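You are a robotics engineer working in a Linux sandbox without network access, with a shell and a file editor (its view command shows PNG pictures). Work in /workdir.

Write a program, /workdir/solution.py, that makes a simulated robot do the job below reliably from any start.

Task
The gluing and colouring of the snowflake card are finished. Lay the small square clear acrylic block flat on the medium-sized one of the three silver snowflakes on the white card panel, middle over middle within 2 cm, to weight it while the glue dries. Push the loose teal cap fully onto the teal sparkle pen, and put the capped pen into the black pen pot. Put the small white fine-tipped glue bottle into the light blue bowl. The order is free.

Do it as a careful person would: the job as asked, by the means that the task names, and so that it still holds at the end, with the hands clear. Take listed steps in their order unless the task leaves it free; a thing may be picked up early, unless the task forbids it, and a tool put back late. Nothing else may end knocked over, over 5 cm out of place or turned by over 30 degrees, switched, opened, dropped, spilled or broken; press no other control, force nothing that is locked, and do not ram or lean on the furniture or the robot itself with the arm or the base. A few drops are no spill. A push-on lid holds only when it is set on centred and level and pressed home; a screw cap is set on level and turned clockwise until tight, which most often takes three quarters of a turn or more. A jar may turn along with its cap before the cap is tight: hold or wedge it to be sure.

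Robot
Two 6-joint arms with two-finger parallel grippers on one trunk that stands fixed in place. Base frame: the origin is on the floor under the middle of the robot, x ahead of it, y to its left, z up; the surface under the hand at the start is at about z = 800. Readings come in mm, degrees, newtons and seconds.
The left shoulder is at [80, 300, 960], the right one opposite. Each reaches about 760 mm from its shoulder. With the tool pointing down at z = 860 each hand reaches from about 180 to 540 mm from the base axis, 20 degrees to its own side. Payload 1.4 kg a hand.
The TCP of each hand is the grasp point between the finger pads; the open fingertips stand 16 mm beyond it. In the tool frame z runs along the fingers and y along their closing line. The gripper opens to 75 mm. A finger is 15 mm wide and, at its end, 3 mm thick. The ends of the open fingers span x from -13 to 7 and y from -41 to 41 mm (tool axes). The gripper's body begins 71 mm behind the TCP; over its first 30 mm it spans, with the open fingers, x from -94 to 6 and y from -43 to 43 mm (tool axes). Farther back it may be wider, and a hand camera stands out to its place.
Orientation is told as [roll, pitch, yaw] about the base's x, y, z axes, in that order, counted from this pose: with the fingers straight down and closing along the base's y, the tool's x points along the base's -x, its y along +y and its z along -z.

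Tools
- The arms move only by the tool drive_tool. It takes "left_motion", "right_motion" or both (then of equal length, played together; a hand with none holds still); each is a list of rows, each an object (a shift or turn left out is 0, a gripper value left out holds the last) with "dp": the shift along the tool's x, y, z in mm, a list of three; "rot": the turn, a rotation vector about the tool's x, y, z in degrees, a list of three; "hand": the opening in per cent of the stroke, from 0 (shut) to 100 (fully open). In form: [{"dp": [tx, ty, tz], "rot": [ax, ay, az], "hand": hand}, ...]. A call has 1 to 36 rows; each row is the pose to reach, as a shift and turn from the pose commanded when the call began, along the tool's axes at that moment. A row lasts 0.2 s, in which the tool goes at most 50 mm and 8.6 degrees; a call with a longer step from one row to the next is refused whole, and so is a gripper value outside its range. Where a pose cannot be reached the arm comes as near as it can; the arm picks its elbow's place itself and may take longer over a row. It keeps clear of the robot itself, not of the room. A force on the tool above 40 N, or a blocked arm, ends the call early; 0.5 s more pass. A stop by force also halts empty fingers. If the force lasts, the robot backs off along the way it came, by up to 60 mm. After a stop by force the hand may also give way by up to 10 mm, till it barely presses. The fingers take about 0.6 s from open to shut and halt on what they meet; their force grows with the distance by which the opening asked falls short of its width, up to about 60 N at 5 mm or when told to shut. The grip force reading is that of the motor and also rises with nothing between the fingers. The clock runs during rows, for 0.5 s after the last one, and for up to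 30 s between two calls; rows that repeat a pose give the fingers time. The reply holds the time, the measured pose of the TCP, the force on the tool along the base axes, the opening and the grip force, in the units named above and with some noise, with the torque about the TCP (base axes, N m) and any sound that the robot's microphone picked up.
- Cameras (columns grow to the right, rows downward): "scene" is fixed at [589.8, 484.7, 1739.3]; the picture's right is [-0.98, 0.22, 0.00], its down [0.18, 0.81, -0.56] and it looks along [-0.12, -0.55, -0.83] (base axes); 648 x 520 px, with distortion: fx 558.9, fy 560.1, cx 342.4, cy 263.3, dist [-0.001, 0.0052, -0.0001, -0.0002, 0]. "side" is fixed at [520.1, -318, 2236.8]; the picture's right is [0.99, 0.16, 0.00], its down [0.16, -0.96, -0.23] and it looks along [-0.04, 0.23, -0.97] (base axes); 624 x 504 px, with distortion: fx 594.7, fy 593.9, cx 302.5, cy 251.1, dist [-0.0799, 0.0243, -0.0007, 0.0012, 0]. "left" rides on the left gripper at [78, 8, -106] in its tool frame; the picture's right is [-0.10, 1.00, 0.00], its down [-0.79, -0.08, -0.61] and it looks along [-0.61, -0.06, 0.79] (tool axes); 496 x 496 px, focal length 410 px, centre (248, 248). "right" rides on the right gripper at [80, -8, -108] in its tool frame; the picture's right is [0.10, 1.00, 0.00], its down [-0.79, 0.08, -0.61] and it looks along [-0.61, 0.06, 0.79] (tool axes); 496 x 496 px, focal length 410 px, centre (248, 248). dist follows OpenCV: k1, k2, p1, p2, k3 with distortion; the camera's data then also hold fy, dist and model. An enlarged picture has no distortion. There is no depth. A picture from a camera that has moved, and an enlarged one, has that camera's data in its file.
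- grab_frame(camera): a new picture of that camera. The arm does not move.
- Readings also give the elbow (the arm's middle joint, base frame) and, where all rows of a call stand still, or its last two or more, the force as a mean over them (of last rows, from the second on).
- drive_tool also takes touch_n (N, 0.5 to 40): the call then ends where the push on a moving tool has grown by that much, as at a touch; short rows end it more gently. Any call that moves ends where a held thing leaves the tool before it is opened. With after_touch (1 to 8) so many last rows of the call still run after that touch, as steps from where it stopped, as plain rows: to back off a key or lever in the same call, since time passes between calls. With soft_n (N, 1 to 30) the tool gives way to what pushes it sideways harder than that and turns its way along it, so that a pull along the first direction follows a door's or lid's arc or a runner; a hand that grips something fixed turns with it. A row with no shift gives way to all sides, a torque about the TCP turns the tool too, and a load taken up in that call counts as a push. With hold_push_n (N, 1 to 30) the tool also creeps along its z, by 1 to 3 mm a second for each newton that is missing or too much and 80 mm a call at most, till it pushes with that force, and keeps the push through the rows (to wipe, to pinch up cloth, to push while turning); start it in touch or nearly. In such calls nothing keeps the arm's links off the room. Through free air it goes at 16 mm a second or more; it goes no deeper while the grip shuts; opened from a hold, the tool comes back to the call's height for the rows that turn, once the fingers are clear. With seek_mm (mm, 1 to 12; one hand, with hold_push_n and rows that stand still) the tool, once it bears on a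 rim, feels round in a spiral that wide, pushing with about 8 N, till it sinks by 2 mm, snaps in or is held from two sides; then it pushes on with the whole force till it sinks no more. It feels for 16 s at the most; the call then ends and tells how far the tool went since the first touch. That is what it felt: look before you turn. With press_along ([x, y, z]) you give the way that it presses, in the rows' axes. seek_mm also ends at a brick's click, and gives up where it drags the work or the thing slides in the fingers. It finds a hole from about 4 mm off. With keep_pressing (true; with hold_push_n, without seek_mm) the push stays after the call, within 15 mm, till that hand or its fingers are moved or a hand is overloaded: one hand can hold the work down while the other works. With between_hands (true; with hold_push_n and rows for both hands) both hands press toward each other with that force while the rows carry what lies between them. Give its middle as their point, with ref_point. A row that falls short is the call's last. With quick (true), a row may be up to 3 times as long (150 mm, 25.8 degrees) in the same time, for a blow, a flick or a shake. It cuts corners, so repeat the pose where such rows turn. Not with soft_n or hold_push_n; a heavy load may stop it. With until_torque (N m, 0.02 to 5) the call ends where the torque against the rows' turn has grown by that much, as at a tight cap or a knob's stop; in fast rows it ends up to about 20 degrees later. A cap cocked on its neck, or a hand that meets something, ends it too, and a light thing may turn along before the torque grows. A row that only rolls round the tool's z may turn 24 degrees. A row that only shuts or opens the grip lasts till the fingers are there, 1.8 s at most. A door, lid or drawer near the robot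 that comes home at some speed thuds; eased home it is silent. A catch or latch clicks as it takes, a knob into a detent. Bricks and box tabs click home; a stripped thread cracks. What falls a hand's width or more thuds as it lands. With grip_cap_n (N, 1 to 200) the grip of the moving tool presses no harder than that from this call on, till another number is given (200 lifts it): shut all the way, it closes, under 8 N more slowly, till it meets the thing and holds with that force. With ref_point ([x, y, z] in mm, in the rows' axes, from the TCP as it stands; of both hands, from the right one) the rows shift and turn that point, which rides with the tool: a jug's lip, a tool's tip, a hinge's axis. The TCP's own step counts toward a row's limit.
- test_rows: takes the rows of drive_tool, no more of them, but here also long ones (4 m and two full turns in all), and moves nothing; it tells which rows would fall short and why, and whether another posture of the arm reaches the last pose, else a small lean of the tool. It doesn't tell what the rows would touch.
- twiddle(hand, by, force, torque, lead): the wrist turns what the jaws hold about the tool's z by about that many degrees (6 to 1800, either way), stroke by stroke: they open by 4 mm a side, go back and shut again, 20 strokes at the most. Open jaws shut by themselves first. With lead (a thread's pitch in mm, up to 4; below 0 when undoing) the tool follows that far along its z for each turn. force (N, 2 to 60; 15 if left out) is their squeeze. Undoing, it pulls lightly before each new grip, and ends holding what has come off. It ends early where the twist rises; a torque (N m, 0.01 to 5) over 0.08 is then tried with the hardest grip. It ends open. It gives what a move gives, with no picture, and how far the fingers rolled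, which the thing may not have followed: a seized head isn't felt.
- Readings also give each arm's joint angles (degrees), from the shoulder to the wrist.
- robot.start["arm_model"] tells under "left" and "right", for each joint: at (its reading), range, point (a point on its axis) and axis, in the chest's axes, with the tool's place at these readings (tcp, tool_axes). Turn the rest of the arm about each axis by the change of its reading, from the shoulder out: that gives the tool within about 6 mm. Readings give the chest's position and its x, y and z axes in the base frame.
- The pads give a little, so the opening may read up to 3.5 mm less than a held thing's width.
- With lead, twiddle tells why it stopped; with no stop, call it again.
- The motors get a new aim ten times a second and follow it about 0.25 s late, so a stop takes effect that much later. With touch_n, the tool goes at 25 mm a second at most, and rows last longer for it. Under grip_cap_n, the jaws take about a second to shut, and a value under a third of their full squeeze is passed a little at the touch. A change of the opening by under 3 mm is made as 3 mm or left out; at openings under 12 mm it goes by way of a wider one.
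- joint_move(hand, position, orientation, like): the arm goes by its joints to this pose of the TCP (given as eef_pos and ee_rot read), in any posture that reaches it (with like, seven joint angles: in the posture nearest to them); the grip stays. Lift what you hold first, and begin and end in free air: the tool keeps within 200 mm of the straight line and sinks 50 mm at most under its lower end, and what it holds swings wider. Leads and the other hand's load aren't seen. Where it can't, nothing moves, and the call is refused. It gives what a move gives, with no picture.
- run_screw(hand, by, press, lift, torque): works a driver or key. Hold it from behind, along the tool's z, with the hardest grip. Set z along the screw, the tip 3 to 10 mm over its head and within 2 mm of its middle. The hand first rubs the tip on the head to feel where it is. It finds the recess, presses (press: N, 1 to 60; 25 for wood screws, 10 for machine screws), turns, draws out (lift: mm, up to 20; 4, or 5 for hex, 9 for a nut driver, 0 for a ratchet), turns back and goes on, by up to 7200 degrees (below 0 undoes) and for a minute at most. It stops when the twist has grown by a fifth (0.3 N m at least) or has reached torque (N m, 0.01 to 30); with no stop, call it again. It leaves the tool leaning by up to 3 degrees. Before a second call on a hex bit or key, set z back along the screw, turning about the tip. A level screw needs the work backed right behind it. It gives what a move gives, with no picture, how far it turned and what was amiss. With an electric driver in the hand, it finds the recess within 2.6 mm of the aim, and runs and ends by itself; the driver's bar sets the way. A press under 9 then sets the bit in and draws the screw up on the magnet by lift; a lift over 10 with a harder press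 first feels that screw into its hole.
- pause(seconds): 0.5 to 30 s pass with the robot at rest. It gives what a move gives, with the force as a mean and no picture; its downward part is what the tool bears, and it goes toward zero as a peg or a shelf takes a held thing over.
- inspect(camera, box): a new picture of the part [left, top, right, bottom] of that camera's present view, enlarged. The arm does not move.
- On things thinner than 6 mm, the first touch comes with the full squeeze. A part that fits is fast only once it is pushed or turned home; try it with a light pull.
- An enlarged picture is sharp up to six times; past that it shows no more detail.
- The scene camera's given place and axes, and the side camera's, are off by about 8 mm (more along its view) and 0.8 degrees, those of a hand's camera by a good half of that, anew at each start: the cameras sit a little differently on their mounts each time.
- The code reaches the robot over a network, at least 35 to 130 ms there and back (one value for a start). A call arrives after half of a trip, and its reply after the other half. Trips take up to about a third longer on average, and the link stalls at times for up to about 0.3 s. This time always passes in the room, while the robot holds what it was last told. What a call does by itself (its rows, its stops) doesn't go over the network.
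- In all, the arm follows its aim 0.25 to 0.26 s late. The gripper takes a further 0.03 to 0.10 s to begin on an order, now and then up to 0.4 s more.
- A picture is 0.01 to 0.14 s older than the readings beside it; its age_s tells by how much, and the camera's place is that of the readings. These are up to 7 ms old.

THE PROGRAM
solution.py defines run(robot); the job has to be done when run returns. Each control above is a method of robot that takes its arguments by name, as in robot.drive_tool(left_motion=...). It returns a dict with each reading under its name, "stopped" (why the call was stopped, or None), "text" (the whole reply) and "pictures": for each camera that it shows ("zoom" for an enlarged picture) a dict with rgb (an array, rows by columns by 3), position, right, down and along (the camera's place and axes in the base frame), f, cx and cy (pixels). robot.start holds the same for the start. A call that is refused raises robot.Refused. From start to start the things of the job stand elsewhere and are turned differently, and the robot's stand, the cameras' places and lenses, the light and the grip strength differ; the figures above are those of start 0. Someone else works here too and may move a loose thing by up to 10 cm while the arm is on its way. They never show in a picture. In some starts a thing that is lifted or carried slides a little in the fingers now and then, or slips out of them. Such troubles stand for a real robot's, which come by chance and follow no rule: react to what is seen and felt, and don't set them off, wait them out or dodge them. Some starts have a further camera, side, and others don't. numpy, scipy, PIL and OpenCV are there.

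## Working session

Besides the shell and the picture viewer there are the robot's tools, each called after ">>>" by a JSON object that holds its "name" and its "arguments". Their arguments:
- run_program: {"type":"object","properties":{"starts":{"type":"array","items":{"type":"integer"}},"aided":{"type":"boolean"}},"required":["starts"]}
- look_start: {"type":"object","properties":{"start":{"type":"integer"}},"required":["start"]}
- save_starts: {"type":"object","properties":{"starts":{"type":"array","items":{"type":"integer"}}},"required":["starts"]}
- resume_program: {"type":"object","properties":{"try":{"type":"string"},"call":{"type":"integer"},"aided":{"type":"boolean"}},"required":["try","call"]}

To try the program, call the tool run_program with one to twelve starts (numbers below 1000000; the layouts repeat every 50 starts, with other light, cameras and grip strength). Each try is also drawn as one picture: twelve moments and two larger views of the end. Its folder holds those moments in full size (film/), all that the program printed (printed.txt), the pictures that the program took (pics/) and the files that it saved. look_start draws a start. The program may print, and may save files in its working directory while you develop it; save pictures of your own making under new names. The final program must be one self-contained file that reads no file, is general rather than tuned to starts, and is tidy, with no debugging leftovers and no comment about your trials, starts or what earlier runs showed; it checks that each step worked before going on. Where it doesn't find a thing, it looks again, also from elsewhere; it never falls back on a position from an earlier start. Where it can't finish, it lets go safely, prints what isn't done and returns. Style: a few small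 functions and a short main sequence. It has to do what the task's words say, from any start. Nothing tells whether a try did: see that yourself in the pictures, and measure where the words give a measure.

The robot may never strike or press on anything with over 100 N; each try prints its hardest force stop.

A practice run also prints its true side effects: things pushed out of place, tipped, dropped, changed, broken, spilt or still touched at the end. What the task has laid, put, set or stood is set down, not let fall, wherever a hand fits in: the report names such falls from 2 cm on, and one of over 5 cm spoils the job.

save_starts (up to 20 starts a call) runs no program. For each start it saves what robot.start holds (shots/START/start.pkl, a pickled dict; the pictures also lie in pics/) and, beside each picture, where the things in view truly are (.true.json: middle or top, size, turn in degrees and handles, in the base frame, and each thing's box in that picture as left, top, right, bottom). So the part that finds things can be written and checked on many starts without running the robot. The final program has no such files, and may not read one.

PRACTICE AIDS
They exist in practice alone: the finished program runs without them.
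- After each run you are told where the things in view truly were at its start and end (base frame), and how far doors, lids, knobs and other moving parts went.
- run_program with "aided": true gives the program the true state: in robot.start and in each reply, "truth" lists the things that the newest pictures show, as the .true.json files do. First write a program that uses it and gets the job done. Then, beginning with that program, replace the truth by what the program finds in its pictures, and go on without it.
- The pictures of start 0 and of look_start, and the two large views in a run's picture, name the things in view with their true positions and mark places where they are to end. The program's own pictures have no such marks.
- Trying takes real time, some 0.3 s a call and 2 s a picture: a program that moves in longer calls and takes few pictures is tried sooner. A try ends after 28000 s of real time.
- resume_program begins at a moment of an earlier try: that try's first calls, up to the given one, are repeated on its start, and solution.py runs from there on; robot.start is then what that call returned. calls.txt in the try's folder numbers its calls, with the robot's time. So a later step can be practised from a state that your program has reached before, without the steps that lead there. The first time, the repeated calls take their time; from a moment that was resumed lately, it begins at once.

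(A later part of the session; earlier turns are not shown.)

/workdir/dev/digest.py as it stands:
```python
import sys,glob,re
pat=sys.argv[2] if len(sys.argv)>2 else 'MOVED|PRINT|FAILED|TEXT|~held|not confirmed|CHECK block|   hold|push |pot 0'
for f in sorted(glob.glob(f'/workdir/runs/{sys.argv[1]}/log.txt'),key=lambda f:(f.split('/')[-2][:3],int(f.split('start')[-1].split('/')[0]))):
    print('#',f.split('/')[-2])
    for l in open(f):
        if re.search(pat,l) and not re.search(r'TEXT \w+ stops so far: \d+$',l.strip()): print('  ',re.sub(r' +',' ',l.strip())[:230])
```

>>> {"name": "run_program", "arguments": {"starts": [136,111,17,124,126,163,164,165,166,167,168,169], "aided": true}}

```text
start 136: the program ran to its end; ended at 411 s after 296 calls; force stops 0; side effects: none; picture: runs/064_start136/film.png
truly, at the start (base frame, mm): small acrylic block middle [511.0, -67.0, 805.0], turned -3.0 degrees; medium silver snowflake middle [727.0, 3.0, 804.0], turned -88.0 degrees; teal sparkle pen middle [495.0, 99.0, 806.0], turned -90.0 degrees; pen pot middle [459.0, 303.0, 849.0], turned 176.0 degrees; fine-tip glue bottle middle [575.0, -120.0, 812.0], turned -90.0 degrees; blue sorting bowl middle [413.0, -255.0, 821.0], turned 165.0 degrees; pen middle [431.0, 306.0, 875.0], turned -2.0 degrees; pencil middle [441.0, 276.0, 889.0], turned 57.0 degrees; pen middle [445.0, 328.0, 875.0], turned -64.0 degrees; pen middle [471.0, 277.0, 875.0], turned 112.0 degrees; marker pen middle [475.0, 300.0, 871.0], turned -77.0 degrees; pencil middle [476.0, 330.0, 889.0], turned -122.0 degrees; silver sparkle pen middle [664.0, -368.0, 806.0], turned 95.0 degrees; glue nozzle middle [615.0, -120.0, 812.0], turned -90.0 degrees; silver pen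 cap middle [669.0, -424.0, 806.0], turned 95.0 degrees; teal pen cap middle [560.0, 130.0, 820.0], turned -90.0 degrees
truly, at the end (base frame, mm): small acrylic block middle [720.0, 3.0, 809.0], turned 65.0 degrees; medium silver snowflake middle [727.0, 3.0, 804.0], turned -88.0 degrees; teal sparkle pen middle [459.0, 305.0, 873.0], turned -66.0 degrees; pen pot middle [459.0, 303.0, 849.0], turned 176.0 degrees; fine-tip glue bottle middle [412.0, -256.0, 827.0], turned -41.0 degrees; blue sorting bowl middle [413.0, -255.0, 821.0], turned 165.0 degrees; teal pen cap middle [459.0, 305.0, 929.0], turned -79.0 degrees; pen middle [431.0, 306.0, 875.0], turned -2.0 degrees; pencil middle [441.0, 276.0, 889.0], turned 57.0 degrees; pen middle [445.0, 328.0, 875.0], turned -64.0 degrees; pencil middle [476.0, 330.0, 889.0], turned -122.0 degrees; pen middle [471.0, 277.0, 875.0], turned 112.0 degrees; marker pen middle [475.0, 300.0, 871.0], turned -77.0 degrees; glue nozzle middle [437.0, -227.0, 839.0], turned -41.0 degrees

start 111: the program ran to its end; ended at 551 s after 368 calls; force stops 0; side effects: none; picture: runs/064_start111/film.png
truly, at the start (base frame, mm): small acrylic block middle [492.0, 82.0, 805.0], turned -117.0 degrees; medium silver snowflake middle [727.0, 103.0, 804.0], turned -88.0 degrees; teal sparkle pen middle [495.0, 199.0, 806.0], turned -90.0 degrees; pen pot middle [424.0, 323.0, 849.0], turned -99.0 degrees; fine-tip glue bottle middle [575.0, -20.0, 812.0], turned -90.0 degrees; blue sorting bowl middle [455.0, -242.0, 821.0], turned 102.0 degrees; pencil middle [449.0, 303.0, 889.0], turned 142.0 degrees; pen middle [451.0, 332.0, 875.0], turned -163.0 degrees; pen middle [419.0, 295.0, 875.0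], turned 83.0 degrees; marker pen middle [429.0, 339.0, 871.0], turned 7.0 degrees; pen middle [398.0, 312.0, 875.0], turned 21.0 degrees; pencil middle [399.0, 343.0, 889.0], turned -37.0 degrees; teal pen cap middle [560.0, 230.0, 820.0], turned -90.0 degrees; large acrylic block middle [655.0, 375.0, 806.0], turned -82.0 degrees; white background card middle [670.0, 500.0, 800.0], turned -94.0 degrees; silver sparkle pen middle [664.0, -268.0, 806.0], turned 95.0 degrees
truly, at the end (base frame, mm): small acrylic block middle [717.0, 103.0, 809.0], turned -106.0 degrees; medium silver snowflake middle [727.0, 103.0, 804.0], turned -88.0 degrees; teal sparkle pen middle [426.0, 316.0, 873.0], turned -37.0 degrees; pen pot middle [424.0, 323.0, 849.0], turned -99.0 degrees; fine-tip glue bottle middle [455.0, -244.0, 827.0], turned -39.0 degrees; blue sorting bowl middle [455.0, -242.0, 821.0], turned 100.0 degrees; teal pen cap middle [426.0, 316.0, 929.0], turned -124.0 degrees; pencil middle [399.0, 343.0, 889.0], turned -37.0 degrees; pen middle [398.0, 312.0, 875.0], turned 21.0 degrees; pen middle [419.0, 295.0, 875.0], turned 83.0 degrees; pencil middle [449.0, 303.0, 889.0], turned 142.0 degrees; marker pen middle [429.0, 339.0, 871.0], turned 7.0 degrees; pen middle [451.0, 332.0, 875.0], turned -163.0 degrees; glue nozzle middle [479.0, -214.0, 838.0], turned -39.0 degrees

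start 17: the program ran to its end; ended at 411 s after 298 calls; force stops 0; side effects: none; picture: runs/064_start17/film.png
truly, at the start (base frame, mm): small acrylic block middle [503.0, 108.0, 805.0], turned -76.0 degrees; medium silver snowflake middle [677.0, 53.0, 804.0], turned -88.0 degrees; teal sparkle pen middle [445.0, 149.0, 806.0], turned -90.0 degrees; pen pot middle [459.0, 315.0, 849.0], turned -40.0 degrees; fine-tip glue bottle middle [525.0, -70.0, 812.0], turned -90.0 degrees; blue sorting bowl middle [367.0, -214.0, 821.0], turned 139.0 degrees; pencil middle [429.0, 304.0, 889.0], turned 22.0 degrees; marker pen middle [448.0, 327.0, 871.0], turned 67.0 degrees; pen middle [455.0, 287.0, 875.0], turned 80.0 degrees; pen middle [465.0, 343.0, 875.0], turned -104.0 degrees; pen middle [480.0, 296.0, 875.0], turned 142.0 degrees; pencil middle [489.0, 326.0, 889.0], turned -159.0 degrees; silver sparkle pen middle [614.0, -318.0, 806.0], turned 95.0 degrees; teal pen cap middle [510.0, 180.0, 820.0], turned -90.0 degrees; silver pen cap middle [619.0, -374.0, 806.0], turned 95.0 degrees; gold sparkle pen middle [651.0, -322.0, 806.0], turned 98.0 degrees
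truly, at the end (base frame, mm): small acrylic block middle [677.0, 53.0, 809.0], turned -112.0 degrees; medium silver snowflake middle [677.0, 53.0, 804.0], turned -88.0 degrees; teal sparkle pen middle [464.0, 308.0, 873.0], turned -23.0 degrees; pen pot middle [459.0, 315.0, 849.0], turned -40.0 degrees; fine-tip glue bottle middle [368.0, -215.0, 827.0], turned -23.0 degrees; blue sorting bowl middle [367.0, -214.0, 821.0], turned 139.0 degrees; teal pen cap middle [464.0, 308.0, 929.0], turned -172.0 degrees; pencil middle [429.0, 304.0, 889.0], turned 22.0 degrees; marker pen middle [448.0, 327.0, 871.0], turned 67.0 degrees; pen middle [455.0, 287.0, 875.0], turned 80.0 degrees; pen middle [465.0, 343.0, 875.0], turned -104.0 degrees; pencil middle [489.0, 326.0, 889.0], turned -159.0 degrees; pen middle [480.0, 296.0, 875.0], turned 142.0 degrees; glue nozzle middle [382.0, -179.0, 839.0], turned -23.0 degrees; large acrylic block middle [605.0, 325.0, 806.0], turned -82.0 degrees; silver sparkle pen middle [614.0, -318.0, 806.0], turned 95.0 degrees

start 124: the program ran to its end; ended at 654 s after 443 calls; force stops 0; side effects: none; picture: runs/064_start124/film.png
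truly, at the start (base frame, mm): small acrylic block middle [506.0, -18.0, 805.0], turned -15.0 degrees; medium silver snowflake middle [727.0, 3.0, 804.0], turned -88.0 degrees; teal sparkle pen middle [495.0, 99.0, 806.0], turned -90.0 degrees; pen pot middle [434.0, 319.0, 849.0], turned 38.0 degrees; fine-tip glue bottle middle [575.0, -120.0, 812.0], turned -90.0 degrees; blue sorting bowl middle [435.0, -293.0, 821.0], turned -178.0 degrees; pen middle [408.0, 330.0, 875.0], turned -26.0 degrees; marker pen middle [420.0, 310.0, 871.0], turned 145.0 degrees; pencil middle [429.0, 351.0, 889.0], turned -81.0 degrees; pencil middle [439.0, 288.0, 889.0], turned 100.0 degrees; pen middle [457.0, 336.0, 875.0], turned -140.0 degrees; pen middle [461.0, 310.0, 875.0], turned 158.0 degrees; silver sparkle pen middle [664.0, -368.0, 806.0], turned 95.0 degrees; glue nozzle middle [615.0, -120.0, 812.0], turned -90.0 degrees; silver pen cap middle [669.0, -424.0, 806.0], turned 95.0 degrees; teal pen cap middle [560.0, 130.0, 820.0], turned -90.0 degrees
truly, at the end (base frame, mm): small acrylic block middle [722.0, 3.0, 809.0], turned -25.0 degrees; medium silver snowflake middle [727.0, 3.0, 804.0], turned -88.0 degrees; teal sparkle pen middle [441.0, 321.0, 873.0], turned 12.0 degrees; pen pot middle [434.0, 319.0, 849.0], turned 38.0 degrees; fine-tip glue bottle middle [437.0, -294.0, 827.0], turned -60.0 degrees; blue sorting bowl middle [435.0, -293.0, 821.0], turned -178.0 degrees; glue nozzle middle [470.0, -275.0, 839.0], turned -60.0 degrees; pencil middle [429.0, 351.0, 889.0], turned -81.0 degrees; pen middle [408.0, 330.0, 875.0], turned -26.0 degrees; teal pen cap middle [441.0, 321.0, 929.0], turned -37.0 degrees; marker pen middle [420.0, 310.0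, 871.0], turned 145.0 degrees; pen middle [457.0, 336.0, 875.0], turned -140.0 degrees; pencil middle [439.0, 288.0, 889.0], turned 100.0 degrees; pen middle [461.0, 310.0, 875.0], turned 158.0 degrees

start 126: the program ran to its end; ended at 500 s after 324 calls; force stops 0; side effects: none; picture: runs/064_start126/film.png
truly, at the start (base frame, mm): small acrylic block middle [553.0, -57.0, 805.0], turned 41.0 degrees; medium silver snowflake middle [727.0, 3.0, 804.0], turned -88.0 degrees; teal sparkle pen middle [495.0, 99.0, 806.0], turned -90.0 degrees; pen pot middle [450.0, 349.0, 849.0], turned -19.0 degrees; fine-tip glue bottle middle [575.0, -120.0, 812.0], turned -90.0 degrees; blue sorting bowl middle [409.0, -240.0, 821.0], turned 96.0 degrees; pencil middle [426.0, 328.0, 889.0], turned 43.0 degrees; marker pen middle [435.0, 357.0, 871.0], turned 87.0 degrees; pen middle [456.0, 321.0, 875.0], turned 101.0 degrees; pen middle [446.0, 377.0, 875.0], turned -83.0 degrees; pen middle [476.0, 339.0, 875.0], turned 163.0 degrees; pencil middle [474.0, 370.0, 889.0], turned -138.0 degrees; silver sparkle pen middle [664.0, -368.0, 806.0], turned 95.0 degrees; glue nozzle middle [615.0, -120.0, 812.0], turned -90.0 degrees; silver pen cap middle [669.0, -424.0, 806.0], turned 95.0 degrees; teal pen cap middle [560.0, 130.0, 820.0], turned -90.0 degrees
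truly, at the end (base frame, mm): small acrylic block middle [720.0, 5.0, 809.0], turned 66.0 degrees; medium silver snowflake middle [727.0, 3.0, 804.0], turned -88.0 degrees; teal sparkle pen middle [453.0, 345.0, 873.0], turned -40.0 degrees; pen pot middle [450.0, 349.0, 849.0], turned -19.0 degrees; fine-tip glue bottle middle [413.0, -238.0, 828.0], turned -40.0 degrees; blue sorting bowl middle [409.0, -240.0, 821.0], turned 96.0 degrees; glue nozzle middle [437.0, -209.0, 841.0], turned -40.0 degrees; teal pen cap middle [453.0, 345.0, 929.0], turned -75.0 degrees; pencil middle [426.0, 328.0, 889.0], turned 43.0 degrees; pen middle [446.0, 377.0, 875.0], turned -83.0 degrees; marker pen middle [435.0, 357.0, 871.0], turned 87.0 degrees; pencil middle [474.0, 370.0, 889.0], turned -138.0 degrees; pen middle [456.0, 321.0, 875.0], turned 101.0 degrees; pen middle [476.0, 339.0, 875.0], turned 163.0 degrees

start 163: the program ran to its end; ended at 427 s after 284 calls; force stops 0; side effects: none; picture: runs/064_start163/film.png
truly, at the start (base frame, mm): small acrylic block middle [413.0, 16.0, 805.0], turned 103.0 degrees; medium silver snowflake middle [677.0, 53.0, 804.0], turned -88.0 degrees; teal sparkle pen middle [445.0, 149.0, 806.0], turned -90.0 degrees; pen pot middle [465.0, 303.0, 849.0], turned -109.0 degrees; fine-tip glue bottle middle [525.0, -70.0, 812.0], turned -90.0 degrees; blue sorting bowl middle [375.0, -249.0, 821.0], turned -54.0 degrees; pen middle [437.0, 296.0, 875.0], turned 11.0 degrees; pencil middle [444.0, 327.0, 889.0], turned -47.0 degrees; pen middle [455.0, 277.0, 875.0], turned 73.0 degrees; marker pen middle [472.0, 318.0, 871.0], turned -3.0 degrees; pencil middle [486.0, 279.0, 889.0], turned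 132.0 degrees; pen middle [493.0, 308.0, 875.0], turned -173.0 degrees; silver sparkle pen middle [614.0, -318.0, 806.0], turned 95.0 degrees; teal pen cap middle [510.0, 180.0, 820.0], turned -90.0 degrees; silver pen cap middle [619.0, -374.0, 806.0], turned 95.0 degrees; gold sparkle pen middle [651.0, -322.0, 806.0], turned 98.0 degrees
truly, at the end (base frame, mm): small acrylic block middle [673.0, 54.0, 809.0], turned 67.0 degrees; medium silver snowflake middle [677.0, 53.0, 804.0], turned -88.0 degrees; teal sparkle pen middle [465.0, 297.0, 873.0], turned -10.0 degrees; pen pot middle [465.0, 303.0, 849.0], turned -109.0 degrees; fine-tip glue bottle middle [376.0, -248.0, 828.0], turned -21.0 degrees; blue sorting bowl middle [375.0, -249.0, 821.0], turned -54.0 degrees; teal pen cap middle [465.0, 298.0, 929.0], turned -139.0 degrees; pencil middle [444.0, 327.0, 889.0], turned -47.0 degrees; pen middle [437.0, 296.0, 875.0], turned 11.0 degrees; pen middle [455.0, 277.0, 875.0], turned 73.0 degrees; pencil middle [486.0, 279.0, 889.0], turned 132.0 degrees; marker pen middle [472.0, 318.0, 871.0], turned -2.0 degrees; glue nozzle middle [389.0, -212.0, 840.0], turned -21.0 degrees; pen middle [493.0, 308.0, 875.0], turned -173.0 degrees; large acrylic block middle [605.0, 325.0, 806.0], turned -82.0 degrees; silver sparkle pen middle [614.0, -318.0, 806.0], turned 95.0 degrees

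start 164: the program ran to its end; ended at 430 s after 293 calls; force stops 0; side effects: none; picture: runs/064_start164/film.png
truly, at the start (base frame, mm): small acrylic block middle [517.0, 0.0, 805.0], turned -52.0 degrees; medium silver snowflake middle [677.0, -47.0, 804.0], turned -88.0 degrees; teal sparkle pen middle [445.0, 49.0, 806.0], turned -90.0 degrees; pen pot middle [403.0, 256.0, 849.0], turned -120.0 degrees; fine-tip glue bottle middle [525.0, -170.0, 812.0], turned -90.0 degrees; blue sorting bowl middle [484.0, -342.0, 821.0], turned 94.0 degrees; pen middle [431.0, 255.0, 875.0], turned 176.0 degrees; marker pen middle [413.0, 269.0, 871.0], turned -14.0 degrees; pencil middle [419.0, 228.0, 889.0], turned 121.0 degrees; pencil middle [387.0, 283.0, 889.0], turned -58.0 degrees; pen middle [388.0, 232.0, 875.0], turned 62.0 degrees; pen middle [374.0, 255.0, 875.0], turned 0.0 degrees; large acrylic block middle [605.0, 225.0, 806.0], turned -82.0 degrees; white background card middle [620.0, 350.0, 800.0], turned -94.0 degrees; glue nozzle middle [565.0, -170.0, 812.0], turned -90.0 degrees; teal pen cap middle [510.0, 80.0, 820.0], turned -90.0 degrees
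truly, at the end (base frame, mm): small acrylic block middle [678.0, -49.0, 809.0], turned -67.0 degrees; medium silver snowflake middle [677.0, -47.0, 804.0], turned -88.0 degrees; teal sparkle pen middle [405.0, 247.0, 873.0], turned 5.0 degrees; pen pot middle [403.0, 256.0, 849.0], turned -120.0 degrees; fine-tip glue bottle middle [483.0, -342.0, 827.0], turned -90.0 degrees; blue sorting bowl middle [484.0, -342.0, 821.0], turned 94.0 degrees; teal pen cap middle [405.0, 247.0, 929.0], turned -70.0 degrees; pencil middle [387.0, 283.0, 889.0], turned -58.0 degrees; pen middle [374.0, 255.0, 875.0], turned 0.0 degrees; pen middle [388.0, 232.0, 875.0], turned 62.0 degrees; pencil middle [419.0, 228.0, 889.0], turned 121.0 degrees; marker pen middle [413.0, 269.0, 871.0], turned -13.0 degrees; pen middle [431.0, 255.0, 875.0], turned 176.0 degrees; glue nozzle middle [521.0, -342.0, 839.0], turned -90.0 degrees; silver sparkle pen middle [614.0, -418.0, 806.0], turned 95.0 degrees; white background card middle [620.0, 350.0, 800.0], turned -94.0 degrees

start 165: the program ran to its end; ended at 436 s after 298 calls; force stops 0; side effects: none; picture: runs/064_start165/film.png
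truly, at the start (base frame, mm): small acrylic block middle [532.0, -19.0, 805.0], turned 152.0 degrees; medium silver snowflake middle [727.0, 3.0, 804.0], turned -88.0 degrees; teal sparkle pen middle [495.0, 99.0, 806.0], turned -90.0 degrees; pen pot middle [491.0, 377.0, 849.0], turned 125.0 degrees; fine-tip glue bottle middle [575.0, -120.0, 812.0], turned -90.0 degrees; blue sorting bowl middle [440.0, -333.0, 821.0], turned 72.0 degrees; pencil middle [459.0, 374.0, 889.0], turned 6.0 degrees; pen middle [479.0, 352.0, 875.0], turned 61.0 degrees; pen middle [475.0, 400.0, 875.0], turned -53.0 degrees; marker pen middle [499.0, 362.0, 871.0], turned -128.0 degrees; pen middle [502.0, 404.0, 875.0], turned -115.0 degrees; pencil middle [523.0, 381.0, 889.0], turned -173.0 degrees; silver sparkle pen middle [664.0, -368.0, 806.0], turned 95.0 degrees; glue nozzle middle [615.0, -120.0, 812.0], turned -90.0 degrees; teal pen cap middle [560.0, 130.0, 820.0], turned -90.0 degrees; silver pen cap middle [669.0, -424.0, 806.0], turned 95.0 degrees
truly, at the end (base frame, mm): small acrylic block middle [722.0, 3.0, 809.0], turned 156.0 degrees; medium silver snowflake middle [727.0, 2.0, 804.0], turned -88.0 degrees; teal sparkle pen middle [492.0, 378.0, 873.0], turned -20.0 degrees; pen pot middle [491.0, 377.0, 849.0], turned 125.0 degrees; fine-tip glue bottle middle [444.0, -331.0, 828.0], turned -64.0 degrees; blue sorting bowl middle [440.0, -333.0, 821.0], turned 71.0 degrees; teal pen cap middle [492.0, 378.0, 929.0], turned -47.0 degrees; pencil middle [459.0, 374.0, 889.0], turned 6.0 degrees; pen middle [479.0, 352.0, 875.0], turned 61.0 degrees; pen middle [475.0, 400.0, 875.0], turned -53.0 degrees; marker pen middle [499.0, 362.0, 871.0], turned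 -128.0 degrees; pen middle [502.0, 404.0, 875.0], turned -115.0 degrees; pencil middle [523.0, 381.0, 889.0], turned -173.0 degrees; glue nozzle middle [477.0, -312.0, 841.0], turned -64.0 degrees

start 166: the program ran to its end; ended at 411 s after 289 calls; force stops 0; side effects: none; picture: runs/064_start166/film.png
truly, at the start (base frame, mm): small acrylic block middle [526.0, -96.0, 805.0], turned 8.0 degrees; medium silver snowflake middle [677.0, -47.0, 804.0], turned -88.0 degrees; teal sparkle pen middle [445.0, 49.0, 806.0], turned -90.0 degrees; pen pot middle [374.0, 235.0, 849.0], turned -42.0 degrees; fine-tip glue bottle middle [525.0, -170.0, 812.0], turned -90.0 degrees; blue sorting bowl middle [485.0, -263.0, 821.0], turned -174.0 degrees; pencil middle [404.0, 245.0, 889.0], turned -161.0 degrees; pen middle [381.0, 262.0, 875.0], turned -106.0 degrees; pen middle [394.0, 215.0, 875.0], turned 140.0 degrees; marker pen middle [363.0, 248.0, 871.0], turned 64.0 degrees; large acrylic block middle [605.0, 225.0, 806.0], turned -82.0 degrees; white background card middle [620.0, 350.0, 800.0], turned -94.0 degrees; pen middle [369.0, 207.0, 875.0], turned 78.0 degrees; pencil middle [344.0, 225.0, 889.0], turned 20.0 degrees; glue nozzle middle [565.0, -170.0, 812.0], turned -90.0 degrees; teal pen cap middle [510.0, 80.0, 820.0], turned -90.0 degrees
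truly, at the end (base frame, mm): small acrylic block middle [678.0, -47.0, 809.0], turned 22.0 degrees; medium silver snowflake middle [677.0, -47.0, 804.0], turned -88.0 degrees; teal sparkle pen middle [380.0, 230.0, 873.0], turned 105.0 degrees; pen pot middle [374.0, 235.0, 849.0], turned -42.0 degrees; fine-tip glue bottle middle [487.0, -264.0, 828.0], turned -90.0 degrees; blue sorting bowl middle [485.0, -263.0, 821.0], turned -174.0 degrees; teal pen cap middle [380.0, 230.0, 929.0], turned -140.0 degrees; pencil middle [344.0, 225.0, 889.0], turned 20.0 degrees; pen middle [381.0, 262.0, 875.0], turned -106.0 degrees; pencil middle [404.0, 245.0, 889.0], turned -161.0 degrees; marker pen middle [363.0, 248.0, 871.0], turned 64.0 degrees; pen middle [369.0, 207.0, 875.0], turned 78.0 degrees; pen middle [394.0, 215.0, 875.0], turned 140.0 degrees; glue nozzle middle [524.0, -264.0, 840.0], turned -90.0 degrees; silver sparkle pen middle [614.0, -418.0, 806.0], turned 95.0 degrees; white background card middle [620.0, 350.0, 800.0], turned -94.0 degrees

start 167: the program ran to its end; ended at 463 s after 361 calls; force stops 0; side effects: none; picture: runs/064_start167/film.png
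truly, at the start (base frame, mm): small acrylic block middle [503.0, 108.0, 805.0], turned -76.0 degrees; medium silver snowflake middle [677.0, 53.0, 804.0], turned -88.0 degrees; teal sparkle pen middle [445.0, 149.0, 806.0], turned -90.0 degrees; pen pot middle [459.0, 315.0, 849.0], turned -40.0 degrees; fine-tip glue bottle middle [525.0, -70.0, 812.0], turned -90.0 degrees; blue sorting bowl middle [367.0, -214.0, 821.0], turned 139.0 degrees; pencil middle [429.0, 304.0, 889.0], turned 22.0 degrees; marker pen middle [448.0, 327.0, 871.0], turned 67.0 degrees; pen middle [455.0, 287.0, 875.0], turned 80.0 degrees; pen middle [465.0, 343.0, 875.0], turned -104.0 degrees; pen middle [480.0, 296.0, 875.0], turned 142.0 degrees; pencil middle [489.0, 326.0, 889.0], turned -159.0 degrees; silver sparkle pen middle [614.0, -318.0, 806.0], turned 95.0 degrees; teal pen cap middle [510.0, 180.0, 820.0], turned -90.0 degrees; silver pen cap middle [619.0, -374.0, 806.0], turned 95.0 degrees; gold sparkle pen middle [651.0, -322.0, 806.0], turned 98.0 degrees
truly, at the end (base frame, mm): small acrylic block middle [679.0, 52.0, 809.0], turned -112.0 degrees; medium silver snowflake middle [677.0, 53.0, 804.0], turned -88.0 degrees; teal sparkle pen middle [466.0, 305.0, 873.0], turned -34.0 degrees; pen pot middle [459.0, 315.0, 849.0], turned -40.0 degrees; fine-tip glue bottle middle [367.0, -215.0, 827.0], turned -24.0 degrees; blue sorting bowl middle [367.0, -214.0, 821.0], turned 139.0 degrees; teal pen cap middle [466.0, 305.0, 929.0], turned 147.0 degrees; pencil middle [429.0, 303.0, 889.0], turned 22.0 degrees; marker pen middle [448.0, 327.0, 871.0], turned 67.0 degrees; pen middle [455.0, 287.0, 874.0], turned 80.0 degrees; pen middle [465.0, 343.0, 875.0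], turned -104.0 degrees; pencil middle [489.0, 326.0, 889.0], turned -159.0 degrees; pen middle [480.0, 296.0, 875.0], turned 143.0 degrees; glue nozzle middle [381.0, -180.0, 839.0], turned -24.0 degrees; large acrylic block middle [605.0, 325.0, 806.0], turned -82.0 degrees; silver sparkle pen middle [614.0, -318.0, 806.0], turned 95.0 degrees

start 168: the program ran to its end; ended at 478 s after 320 calls; force stops 0; side effects: none; picture: runs/064_start168/film.png
truly, at the start (base frame, mm): small acrylic block middle [452.0, 110.0, 805.0], turned -46.0 degrees; medium silver snowflake middle [627.0, 53.0, 804.0], turned -88.0 degrees; teal sparkle pen middle [395.0, 149.0, 806.0], turned -90.0 degrees; pen pot middle [394.0, 325.0, 849.0], turned 103.0 degrees; fine-tip glue bottle middle [475.0, -70.0, 812.0], turned -90.0 degrees; blue sorting bowl middle [417.0, -237.0, 821.0], turned 9.0 degrees; pencil middle [425.0, 316.0, 889.0], turned 165.0 degrees; large acrylic block middle [555.0, 325.0, 806.0], turned -82.0 degrees; pen middle [414.0, 346.0, 875.0], turned -137.0 degrees; marker pen middle [396.0, 308.0, 871.0], turned -150.0 degrees; pen middle [388.0, 353.0, 875.0], turned -75.0 degrees; pen middle [373.0, 306.0, 875.0], turned 39.0 degrees; teal pen cap middle [460.0, 180.0, 820.0], turned -90.0 degrees; pencil middle [363.0, 334.0, 889.0], turned -16.0 degrees; cream note card middle [655.0, 325.0, 800.0], turned -87.0 degrees; silver sparkle pen middle [564.0, -318.0, 806.0], turned 95.0 degrees
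truly, at the end (base frame, mm): small acrylic block middle [631.0, 51.0, 809.0], turned -114.0 degrees; medium silver snowflake middle [627.0, 53.0, 804.0], turned -88.0 degrees; teal sparkle pen middle [397.0, 326.0, 873.0], turned -30.0 degrees; pen pot middle [394.0, 325.0, 849.0], turned 103.0 degrees; fine-tip glue bottle middle [416.0, -238.0, 827.0], turned -39.0 degrees; blue sorting bowl middle [417.0, -237.0, 821.0], turned 9.0 degrees; teal pen cap middle [397.0, 326.0, 929.0], turned -178.0 degrees; pencil middle [363.0, 334.0, 889.0], turned -16.0 degrees; pen middle [373.0, 306.0, 875.0], turned 39.0 degrees; pen middle [388.0, 353.0, 875.0], turned -75.0 degrees; pencil middle [425.0, 316.0, 889.0], turned 165.0 degrees; pen middle [414.0, 346.0, 875.0], turned -137.0 degrees; marker pen middle [396.0, 308.0, 871.0], turned -150.0 degrees; glue nozzle middle [440.0, -208.0, 839.0], turned -39.0 degrees; large acrylic block middle [555.0, 325.0, 806.0], turned -82.0 degrees; silver sparkle pen middle [564.0, -318.0, 806.0], turned 95.0 degrees

start 169: the program ran to its end; ended at 537 s after 383 calls; force stops 1, the hardest at 40 N; side effects: flake large tipped; flake medium tipped; flake small tipped; grid pad was pushed out of place; flake medium was pushed out of place; flake large was pushed out of place; picture: runs/064_start169/film.png
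truly, at the start (base frame, mm): small acrylic block middle [452.0, -12.0, 805.0], turned 69.0 degrees; medium silver snowflake middle [627.0, 3.0, 804.0], turned -88.0 degrees; teal sparkle pen middle [395.0, 99.0, 806.0], turned -90.0 degrees; pen pot middle [380.0, 329.0, 849.0], turned -158.0 degrees; fine-tip glue bottle middle [475.0, -120.0, 812.0], turned -90.0 degrees; blue sorting bowl middle [433.0, -360.0, 821.0], turned -144.0 degrees; large acrylic block middle [555.0, 275.0, 806.0], turned -82.0 degrees; pen middle [402.0, 311.0, 875.0], turned 138.0 degrees; marker pen middle [396.0, 333.0, 871.0], turned -51.0 degrees; pencil middle [376.0, 297.0, 889.0], turned 83.0 degrees; pencil middle [384.0, 361.0, 889.0], turned -96.0 degrees; white background card middle [570.0, 400.0, 800.0], turned -94.0 degrees; pen middle [354.0, 319.0, 875.0], turned 24.0 degrees; pen middle [357.0, 346.0, 875.0], turned -38.0 degrees; cream note card middle [655.0, 275.0, 800.0], turned -87.0 degrees; teal pen cap middle [460.0, 130.0, 820.0], turned -90.0 degrees
truly, at the end (base frame, mm): small acrylic block middle [627.0, -3.0, 840.0], turned -103.0 degrees; medium silver snowflake middle [669.0, -6.0, 825.0], turned -27.0 degrees; teal sparkle pen middle [378.0, 327.0, 873.0], turned 3.0 degrees; pen pot middle [380.0, 329.0, 849.0], turned -158.0 degrees; fine-tip glue bottle middle [434.0, -359.0, 828.0], turned -60.0 degrees; blue sorting bowl middle [433.0, -360.0, 821.0], turned -144.0 degrees; teal pen cap middle [378.0, 327.0, 929.0], turned -34.0 degrees; pencil middle [376.0, 297.0, 889.0], turned 83.0 degrees; pencil middle [384.0, 361.0, 889.0], turned -96.0 degrees; pen middle [354.0, 319.0, 875.0], turned 24.0 degrees; pen middle [357.0, 346.0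, 875.0], turned -38.0 degrees; pen middle [402.0, 311.0, 875.0], turned 138.0 degrees; marker pen middle [396.0, 333.0, 871.0], turned -51.0 degrees; glue nozzle middle [467.0, -340.0, 840.0], turned -60.0 degrees; silver sparkle pen middle [564.0, -368.0, 806.0], turned 95.0 degrees; large acrylic block middle [555.0, 275.0, 806.0], turned -82.0 degrees
```

```bash
cd /workdir; python3 dev/digest.py '064*' 'MOVED|PRINT|CRASH|TEXT|~held|CHECK block|CHECK slid' | grep -v "joint 4 at its end" | cut -c1-220; echo; grep -n "put_pen_in_pot" runs/064_start169/log.txt; awk '/== put_pen_in_pot/{f=1} f' runs/064_start169/log.txt | cut -c1-220 | head -70
```

```text
# 064_start17
   ~held teal sparkle pen left off in tool by [ 4.6 -1.4 -6.4] left 337.2
   ~held teal sparkle pen left off in tool by [-0.8 -2.9 -0.7] scene 352.3
   CHECK slid False 0.55 (array([ 1.3, -1.9, -1.4]), 0)
   CHECK block 0.62 seen [-0.4 0.6 5. ] true [0. 0. 5.]
   411s PRINT Done.
# 064_start111
   264s PRINT Setback: the pen had to be moved first.
   325s PRINT Setback: the pen had to be moved first.
   CHECK slid False 0.55 (array([ 4.2, -3.3, -5.3]), 12)
   CHECK block 0.53 seen [-9.7 0.6 5. ] true [-10. 0. 5.]
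   551s PRINT Done.
# 064_start124
   ~held small acrylic block left off in tool by [13.1 -0.1 4.2] scene 407.2
   CHECK slid True 0.32 (array([11.6, -3.4, 4.6]), 18)
   440s PRINT Setback: the block had slid in the fingers.
   ~held small acrylic block left off in tool by [-0.4 1. 0.4] left 467.9
   TEXT left stopped in row 7 (left hand): the held thing left the tool; the commanded pose is now the measured one
   473s PRINT Setback: left hand: stopped in row 7 (left hand): the held thing left the tool; the commanded pose is now the measured one.
   536s PRINT Setback: the block had to be laid flat first.
   TEXT left stopped in row 2 (left hand): the held thing left the tool; the commanded pose is now the measured one
   571s PRINT Setback: left hand: stopped in row 2 (left hand): the held thing left the tool; the commanded pose is now the measured one.
   CHECK slid False 0.59 (array([ 1.9, -3.6, -2.3]), 174)
   CHECK block 0.6 seen [-4.5 0. 5. ] true [-5. 0. 5.]
   654s PRINT Done.
# 064_start126
   TEXT left stopped in row 4 (left hand): the held thing left the tool; the commanded pose is now the measured one
   419s PRINT Setback: left hand: stopped in row 4 (left hand): the held thing left the tool; the commanded pose is now the measured one.
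   CHECK slid False 0.68 (array([ 1.3, -3.4, -2.2]), 8)
   CHECK block 0.66 seen [-6.7 1.7 5. ] true [-7. 2. 5.]
   500s PRINT Done.
# 064_start136
   ~held teal sparkle pen left off in tool by [ 2.7 -1.5 -7.9] scene 326.1
   CHECK slid False 0.63 (array([ 1.8, -4.9, -2.3]), 6)
   CHECK block 0.36 seen [-7.6 0.9 5. ] true [-7. 0. 5.]
   411s PRINT Done.
# 064_start163
   CHECK slid False 0.58 (array([ 2.2, -2.8, -4.4]), 0)
   CHECK block 0.45 seen [-3.2 1.3 5. ] true [-4. 1. 5.]
   427s PRINT Done.
# 064_start164
   CHECK slid False 0.56 (array([ 0.2, 1.1, -0.5]), 0)
   CHECK block 0.54 seen [ 0.7 -1.5 5. ] true [ 1. -2. 5.]
   430s PRINT Done.
# 064_start165
   CHECK slid False 0.56 (array([ 0.3, -2.5, -2.6]), 7)
   CHECK block 0.38 seen [-4.7 0.7 5. ] true [-5. 1. 5.]
   436s PRINT Done.
# 064_start166
   ~held teal sparkle pen right off in tool by [ 5.2 5. -8. ] scene 254.1
   ~held teal sparkle pen right off in tool by [ 1.7 2. -1.2] right 292.3
   CHECK slid False 0.61 (array([ 1.8, 1.1, -1.8]), 0)
   CHECK block 0.52 seen [1.1 0.6 5. ] true [1. 0. 5.]
   411s PRINT Done.
# 064_start167
   304s PRINT Setback: the cap does not snap on.
   CHECK slid False 0.51 (array([ 1.1, -2.3, 0. ]), 0)
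   CHECK block 0.51 seen [ 2.4 -1.5 5. ] true [ 2. -1. 5.]
   463s PRINT Done.
# 064_start168
   406s PRINT Setback: the left hand misses the block.
   ~MOVED small acrylic block [452. 110. 805.] -> [450. 200. 805.] yaw -45.0 tilt 0 between 396s and 420s
   CHECK slid False 0.61 (array([-1.3, -3.1, 1.4]), 1)
   CHECK block 0.2 seen [ 10.1 -10.6 5. ] true [ 4. -2. 5.]
   478s PRINT Done.
# 064_start169
   ~MOVED small acrylic block [452. -12. 805.] -> [374. -61. 805.] yaw 75.0 tilt 0 between 121s and 131s
   CHECK slid False 0.58 (array([ 2.3, -2. , -2.6]), 1)
   409s PRINT Setback: the block is not seen at rest in the middle of the snowflake.
   ~held small acrylic block left off in tool by [-23.1 0.8 -10.2] left 432.0
   ~MOVED medium silver snowflake [627. 3. 804.] -> [630. 4. 812.] yaw -86.0 tilt 29 between 423s and 432s
   ~MOVED white card panel [668. -5. 804.] -> [675. -3. 822.] yaw -130.0 tilt 3 between 423s and 432s
   ~MOVED grid paper pad [674. -11. 802.] -> [676. -10. 811.] yaw -90.0 tilt 2 between 423s and 432s
   ~MOVED large silver snowflake [684. -34. 804.] -> [717. -43. 820.] yaw -15.0 tilt 177 between 423s and 432s
   ~MOVED small silver snowflake [669. 33. 804.] -> [701. 66. 820.] yaw -12.0 tilt 169 between 423s and 432s
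   ~MOVED medium silver snowflake [630. 4. 812.] -> [632. 7. 818.] yaw -80.0 tilt 46 between 432s and 434s
   ~MOVED white card panel [675. -3. 822.] -> [678. 3. 831.] yaw -132.0 tilt 6 between 432s and 434s
   ~MOVED grid paper pad [676. -10. 811.] -> [678. -7. 814.] yaw -91.0 tilt 4 between 432s and 434s
   ~MOVED large silver snowflake [717. -43. 820.] -> [724. -36. 828.] yaw -16.0 tilt 174 between 432s and 434s
   ~MOVED small silver snowflake [701. 66. 820.] -> [714. 70. 814.] yaw 17.0 tilt 176 between 432s and 434s
   ~MOVED medium silver snowflake [632. 7. 818.] -> [635. 14. 823.] yaw -63.0 tilt 68 between 434s and 438s
   ~MOVED white card panel [678. 3. 831.] -> [683. 14. 833.] yaw -135.0 tilt 17 between 434s and 438s
   ~MOVED grid paper pad [678. -7. 814.] -> [681. -1. 818.] yaw -92.0 tilt 5 between 434s and 438s
   ~MOVED large silver snowflake [724. -36. 828.] -> [727. -28. 828.] yaw -21.0 tilt 163 between 434s and 438s
   ~MOVED small silver snowflake [714. 70. 814.] -> [719. 75. 818.] yaw 15.0 tilt 175 between 434s and 438s
   ~MOVED aqua snowflake [ 783. -175. 821.] -> [ 781. -172. 822.] yaw -79.0 tilt 5 between 434s and 438s
   CHECK slid True 0.16 (array([-21.3, 0.2, -8.6]), 5)
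   ~MOVED medium silver snowflake [635. 14. 823.] -> [637. 21. 825.] yaw -29.0 tilt 86 between 438s and 456s
   456s PRINT Setback: the block had slid in the fingers.
   ~MOVED grid paper pad [681. -1. 818.] -> [683. 5. 820.] yaw -94.0 tilt 6 between 438s and 474s
   ~held small acrylic block left off in tool by [ 1.6 -0.3 -1.5] left 482.6
   ~MOVED white card panel [683. 14. 833.] -> [688. 25. 835.] yaw -139.0 tilt 18 between 438s and 483s
   ~MOVED white card panel [688. 25. 835.] -> [692. 27. 851.] yaw -139.0 tilt 1 between 485s and 492s
   ~MOVED large silver snowflake [727. -28. 828.] -> [734. -17. 852.] yaw -24.0 tilt 178 between 438s and 492s
   ~MOVED small silver snowflake [719. 75. 818.] -> [728. 82. 819.] yaw 10.0 tilt 174 between 438s and 492s
   CHECK slid False 0.6 (array([ 0.7, -1.4, -0.8]), 1)
   TEXT left stopped in row 7 (left hand): the arm was blocked (hand on something outside); the commanded pose is now the measured one
   498s PRINT Setback: left hand: stopped in row 7 (left hand): the arm was blocked (hand on something outside); the commanded pose is now the measured one.
   ~MOVED medium silver snowflake [638. 21. 825.] -> [653. 17. 825.] yaw -28.0 tilt 87 between 492s and 506s
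   ~MOVED grid paper pad [683. 5. 820.] -> [697. -2. 820.] yaw -96.0 tilt 6 between 492s and 512s
   ~MOVED white card panel [692. 27. 851.] -> [721. 27. 828.] yaw -142.0 tilt 14 between 492s and 512s
   ~MOVED small silver snowflake [728. 82. 819.] -> [746. 75. 818.] yaw 8.0 tilt 174 between 492s and 512s
   ~MOVED large silver snowflake [734. -17. 852.] -> [795. 2. 815.] yaw -38.0 tilt 169 between 492s and 512s
   ~MOVED practice card [ 806. -135. 819.] -> [ 811. -138. 820.] yaw -102.0 tilt 6 between 492s and 512s
   ~MOVED aqua snowflake [ 780. -169. 822.] -> [ 785. -173. 823.] yaw -78.0 tilt 6 between 492s and 512s
   ~MOVED scratched cutting plate [ 800. -149. 818.] -> [ 804. -153. 818.] yaw -97.0 tilt 6 between 492s and 512s
   ~MOVED frosted base plate [ 800. -154. 811.] -> [ 805. -157. 812.] yaw -99.0 tilt 6 between 492s and 512s
   CHECK slid False 0.54 (array([ 1.2, 2.5, -1.2]), 1)
   TEXT left stopped in row 1 (left hand): the force on the tool passed its limit at 40 N (the readings are from after the stop); the commanded pose is now the measured one
   ~MOVED medium silver snowflake [653. 17. 825.] -> [669. -6. 825.] yaw -27.0 tilt 87 between 512s and 528s
   CHECK block 0.53 seen [ 0.7 11. 5. ] true [-42. 3. 15.]
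   537s PRINT Done.

63:== put_pen_in_pot 356s [-15. -32. 108.  62.  81. -10.] [-17. -34. 109.  60.  77. -14.]
== put_pen_in_pot 356s [-15. -32. 108.  62.  81. -10.] [-17. -34. 109.  60.  77. -14.]
  flake [0. 0. 0.] 0.146
356s inspect scene block@[375.1 -61.5 805. ]/74:0.46 -> block@[375. -62. 805.]/74:0.46 cpu0.1
356s best_grasp block@[375. -62. 805.]/74:0.46 -> left h180 p46 a0 cpu0.4
  confirm block 0.39 [-1.3 -2.7  0. ]
  grip left 47.1 27.1 [375.1 -58.8 817.3] [0.0, -0.6, 1.2]
380s lift block@[375. -62. 805.]/74:0.46 left h180 p46 a0 -> left cpu0.3
  flake [0. 0. 0.] 0.141
CHECK slid False 0.58 (array([ 2.3, -2. , -2.6]), 1)
  flake [42. 30.  0.] 0.051
  blockfit [-1.3 -3.8  5. ] 0.48
  blockfit [0.1 0.  5. ] 0.46
409s PRINT Setback: the block is not seen at rest in the middle of the snowflake.
  flake [42. 30.  0.] 0.052
  blockfit [0.1 0.  5. ] 0.48
413s inspect scene block@[628.5   1.6 809. ]/152:0.46 -> block@[628.5   1.6 809. ]/152:0.48 cpu0.1
413s best_grasp block@[628.5   1.6 809. ]/152:0.48 -> left h180 p46 a0 cpu0.5
  blockfit [-0.6 -1.3  5. ] 0.48
  confirm block 0.48 [-0.7 -1.3  0. ]
  grip left 47.5 26.2 [630.   -3.7 840. ] [-1.9, 0.9, 5.1]
   ~held small acrylic block left off in tool by [-23.1   0.8 -10.2] left 432.0
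   ~MOVED medium silver snowflake [627.   3. 804.] -> [630.   4. 812.] yaw -86.0 tilt 29 between 423s and 432s
   ~MOVED white card panel [668.  -5. 804.] -> [675.  -3. 822.] yaw -130.0 tilt 3 between 423s and 432s
   ~MOVED grid paper pad [674. -11. 802.] -> [676. -10. 811.] yaw -90.0 tilt 2 between 423s and 432s
   ~MOVED large silver snowflake [684. -34. 804.] -> [717. -43. 820.] yaw -15.0 tilt 177 between 423s and 432s
   ~MOVED small silver snowflake [669.  33. 804.] -> [701.  66. 820.] yaw -12.0 tilt 169 between 423s and 432s
434s lift block@[628.5   1.6 809. ]/152:0.48 left h180 p46 a0 -> left cpu0.3
   ~MOVED medium silver snowflake [630.   4. 812.] -> [632.   7. 818.] yaw -80.0 tilt 46 between 432s and 434s
   ~MOVED white card panel [675.  -3. 822.] -> [678.   3. 831.] yaw -132.0 tilt 6 between 432s and 434s
   ~MOVED grid paper pad [676. -10. 811.] -> [678.  -7. 814.] yaw -91.0 tilt 4 between 432s and 434s
   ~MOVED large silver snowflake [717. -43. 820.] -> [724. -36. 828.] yaw -16.0 tilt 174 between 432s and 434s
   ~MOVED small silver snowflake [701.  66. 820.] -> [714.  70. 814.] yaw 17.0 tilt 176 between 432s and 434s
  flake [114. -47.   0.] 0.035
   ~MOVED medium silver snowflake [632.   7. 818.] -> [635.  14. 823.] yaw -63.0 tilt 68 between 434s and 438s
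   ~MOVED white card panel [678.   3. 831.] -> [683.  14. 833.] yaw -135.0 tilt 17 between 434s and 438s
   ~MOVED grid paper pad [678.  -7. 814.] -> [681.  -1. 818.] yaw -92.0 tilt 5 between 434s and 438s
   ~MOVED large silver snowflake [724. -36. 828.] -> [727. -28. 828.] yaw -21.0 tilt 163 between 434s and 438s
   ~MOVED small silver snowflake [714.  70. 814.] -> [719.  75. 818.] yaw 15.0 tilt 175 between 434s and 438s
   ~MOVED aqua snowflake [ 783. -175.  821.] -> [ 781. -172.  822.] yaw -79.0 tilt 5 between 434s and 438s
CHECK slid True 0.16 (array([-21.3,   0.2,  -8.6]), 5)
   ~MOVED medium silver snowflake [635.  14. 823.] -> [637.  21. 825.] yaw -29.0 tilt 86 between 438s and 456s
456s inspect scene block@[342.8   0.6 805. ]/0:1.00 -> block@[355.9  -4.  805. ]/82:0.41 cpu0.1
456s inspect side block@[342.8   0.6 805. ]/0:1.00 -> block@[356.4  -3.8 805. ]/83:0.48 cpu0.1
456s inspect scene block@[356.2  -3.9 805. ]/83:0.38 -> block@[356.2  -3.9 805. ]/83:0.39 cpu0.1
456s inspect scene block@[356.3  -3.9 805. ]/82:0.34 -> block@[355.8  -3.8 805. ]/82:0.40 cpu0.1
456s inspect scene block@[675.5 -34.2 827.6]/38:0.26 -> block@[669.4 -25.6 827.6]/38:0.27 cpu0.1
== set_down 456s [-17. -32. 109.  62.  79. -10.] [-18. -34. 109.  60.  77. -14.]
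456s PRINT Setback: the block had slid in the fingers.
  flake [119. -14.   0.] 0.039
462s inspect scene block@[355.8  -3.8 805. ]/82:0.40 -> block@[355.8  -3.8 805. ]/82:0.38 cpu0.1
462s best_grasp block@[355.8  -3.8 805. ]/82:0.38 -> left h180 p46 a0 cpu0.4
   ~MOVED grid paper pad [681.  -1. 818.] -> [683.   5. 820.] yaw -94.0 tilt 6 between 438s and 474s
  confirm block 0.37 [ 0.3 -1.6  0. ]
  grip left 47.1 27.1 [356.    2.1 816.9] [0.4, 0.6, 0.9]
   ~held small acrylic block left off in tool by [ 1.6 -0.3 -1.5] left 482.6
   ~MOVED white card panel [683.  14. 833.] -> [688.  25. 835.] yaw -139.0 tilt 18 between 438s and 483s
485s lift block@[355.8  -3.8 805. ]/82:0.38 left h180 p46 a0 -> left cpu0.6
  flake [103.  88.   0.] 0.037
   ~MOVED white card panel [688.  25. 835.] -> [692.  27. 851.] yaw -139.0 tilt 1 between 485s and 492s
   ~MOVED large silver snowflake [727. -28. 828.] -> [734. -17. 852.] yaw -24.0 tilt 178 between 438s and 492s
   ~MOVED small silver snowflake [719.  75. 818.] -> [728.  82. 819.] yaw 10.0 tilt 174 between 438s and 492s
CHECK slid False 0.6 (array([ 0.7, -1.4, -0.8]), 1)
  TEXT left stopped in row 7 (left hand): the arm was blocked (hand on something outside); the commanded pose is now the measured one
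498s PRINT Setback: left hand: stopped in row 7 (left hand): the arm was blocked (hand on something outside); the commanded pose is now the measured one.
   ~MOVED medium silver snowflake [638.  21. 825.] -> [653.  17. 825.] yaw -28.0 tilt 87 between 492s and 506s
  flake [-103. -112.    0.] 0.036
  flake [-102. -111.    0.] 0.037
   ~MOVED grid paper pad [683.   5. 820.] -> [697.  -2. 820.] yaw -96.0 tilt 6 between 492s and 512s
   ~MOVED white card panel [692.  27. 851.] -> [721.  27. 828.] yaw -142.0 tilt 14 between 492s and 512s
   ~MOVED small silver snowflake [728.  82. 819.] -> [746.  75. 818.] yaw 8.0 tilt 174 between 492s and 512s
```

View /workdir/runs/064_start169/film.png

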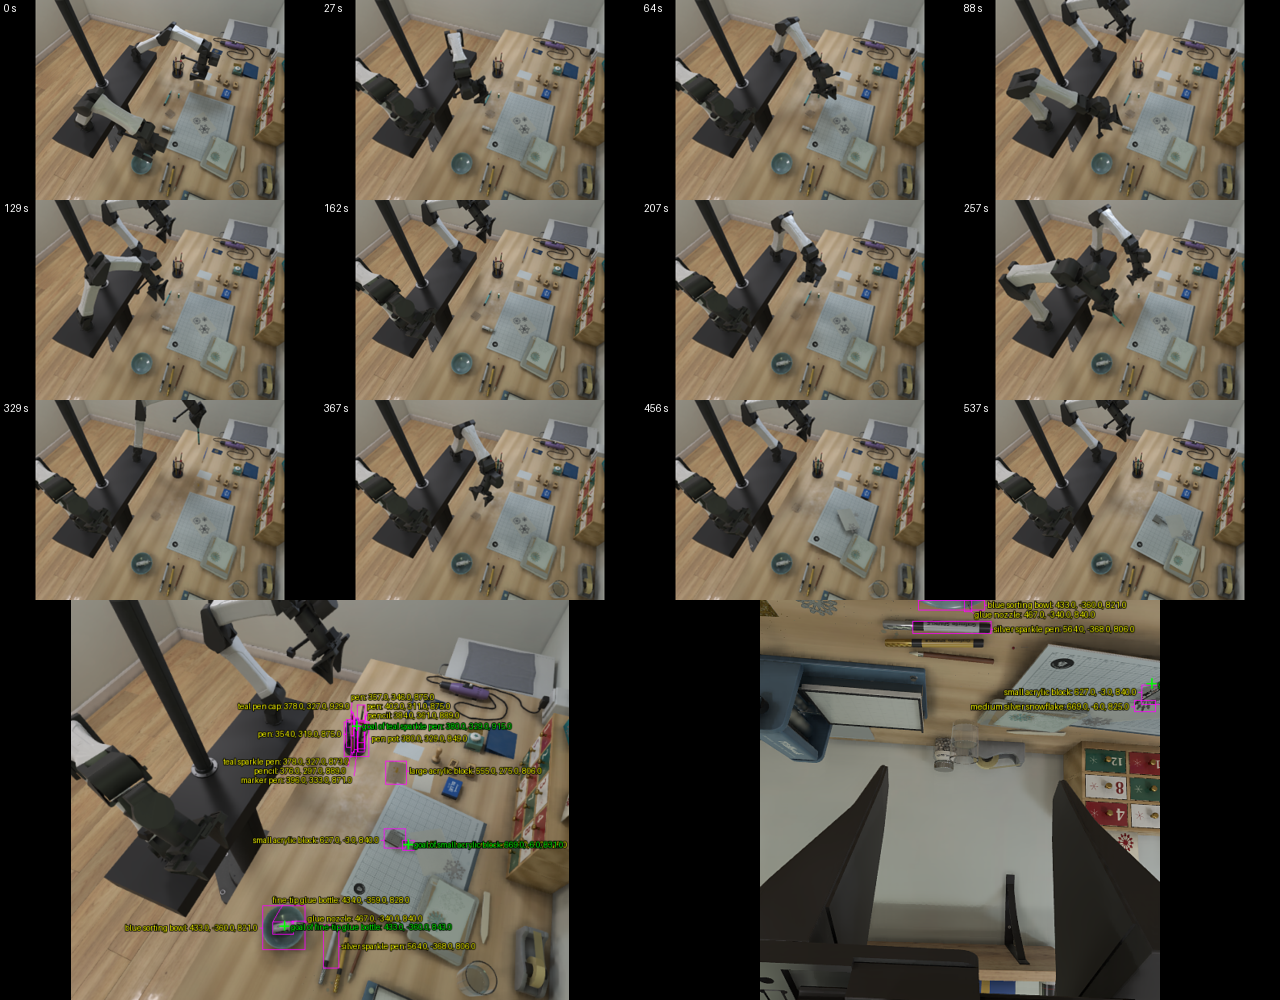

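```bash
cd /workdir; grep -h "CHECK block" runs/0[4-6]*/log.txt | awk '{print $3}' | sort -n | awk '{a[NR]=$1} END{print NR, a[1],a[2],a[3],a[4],a[5],a[6],a[int(NR*0.1)],a[int(NR/2)]}'; grep -l "not seen at rest" runs/*/log.txt; grep -h -A1 "blockfit" runs/0[4-6]*/log.txt | grep blockfit | wc -l
```

```text
140 0.18 0.2 0.3 0.3 0.3 0.31 0.36 0.49
runs/058_start111/log.txt
runs/062_start111/log.txt
runs/064_start169/log.txt
212
```

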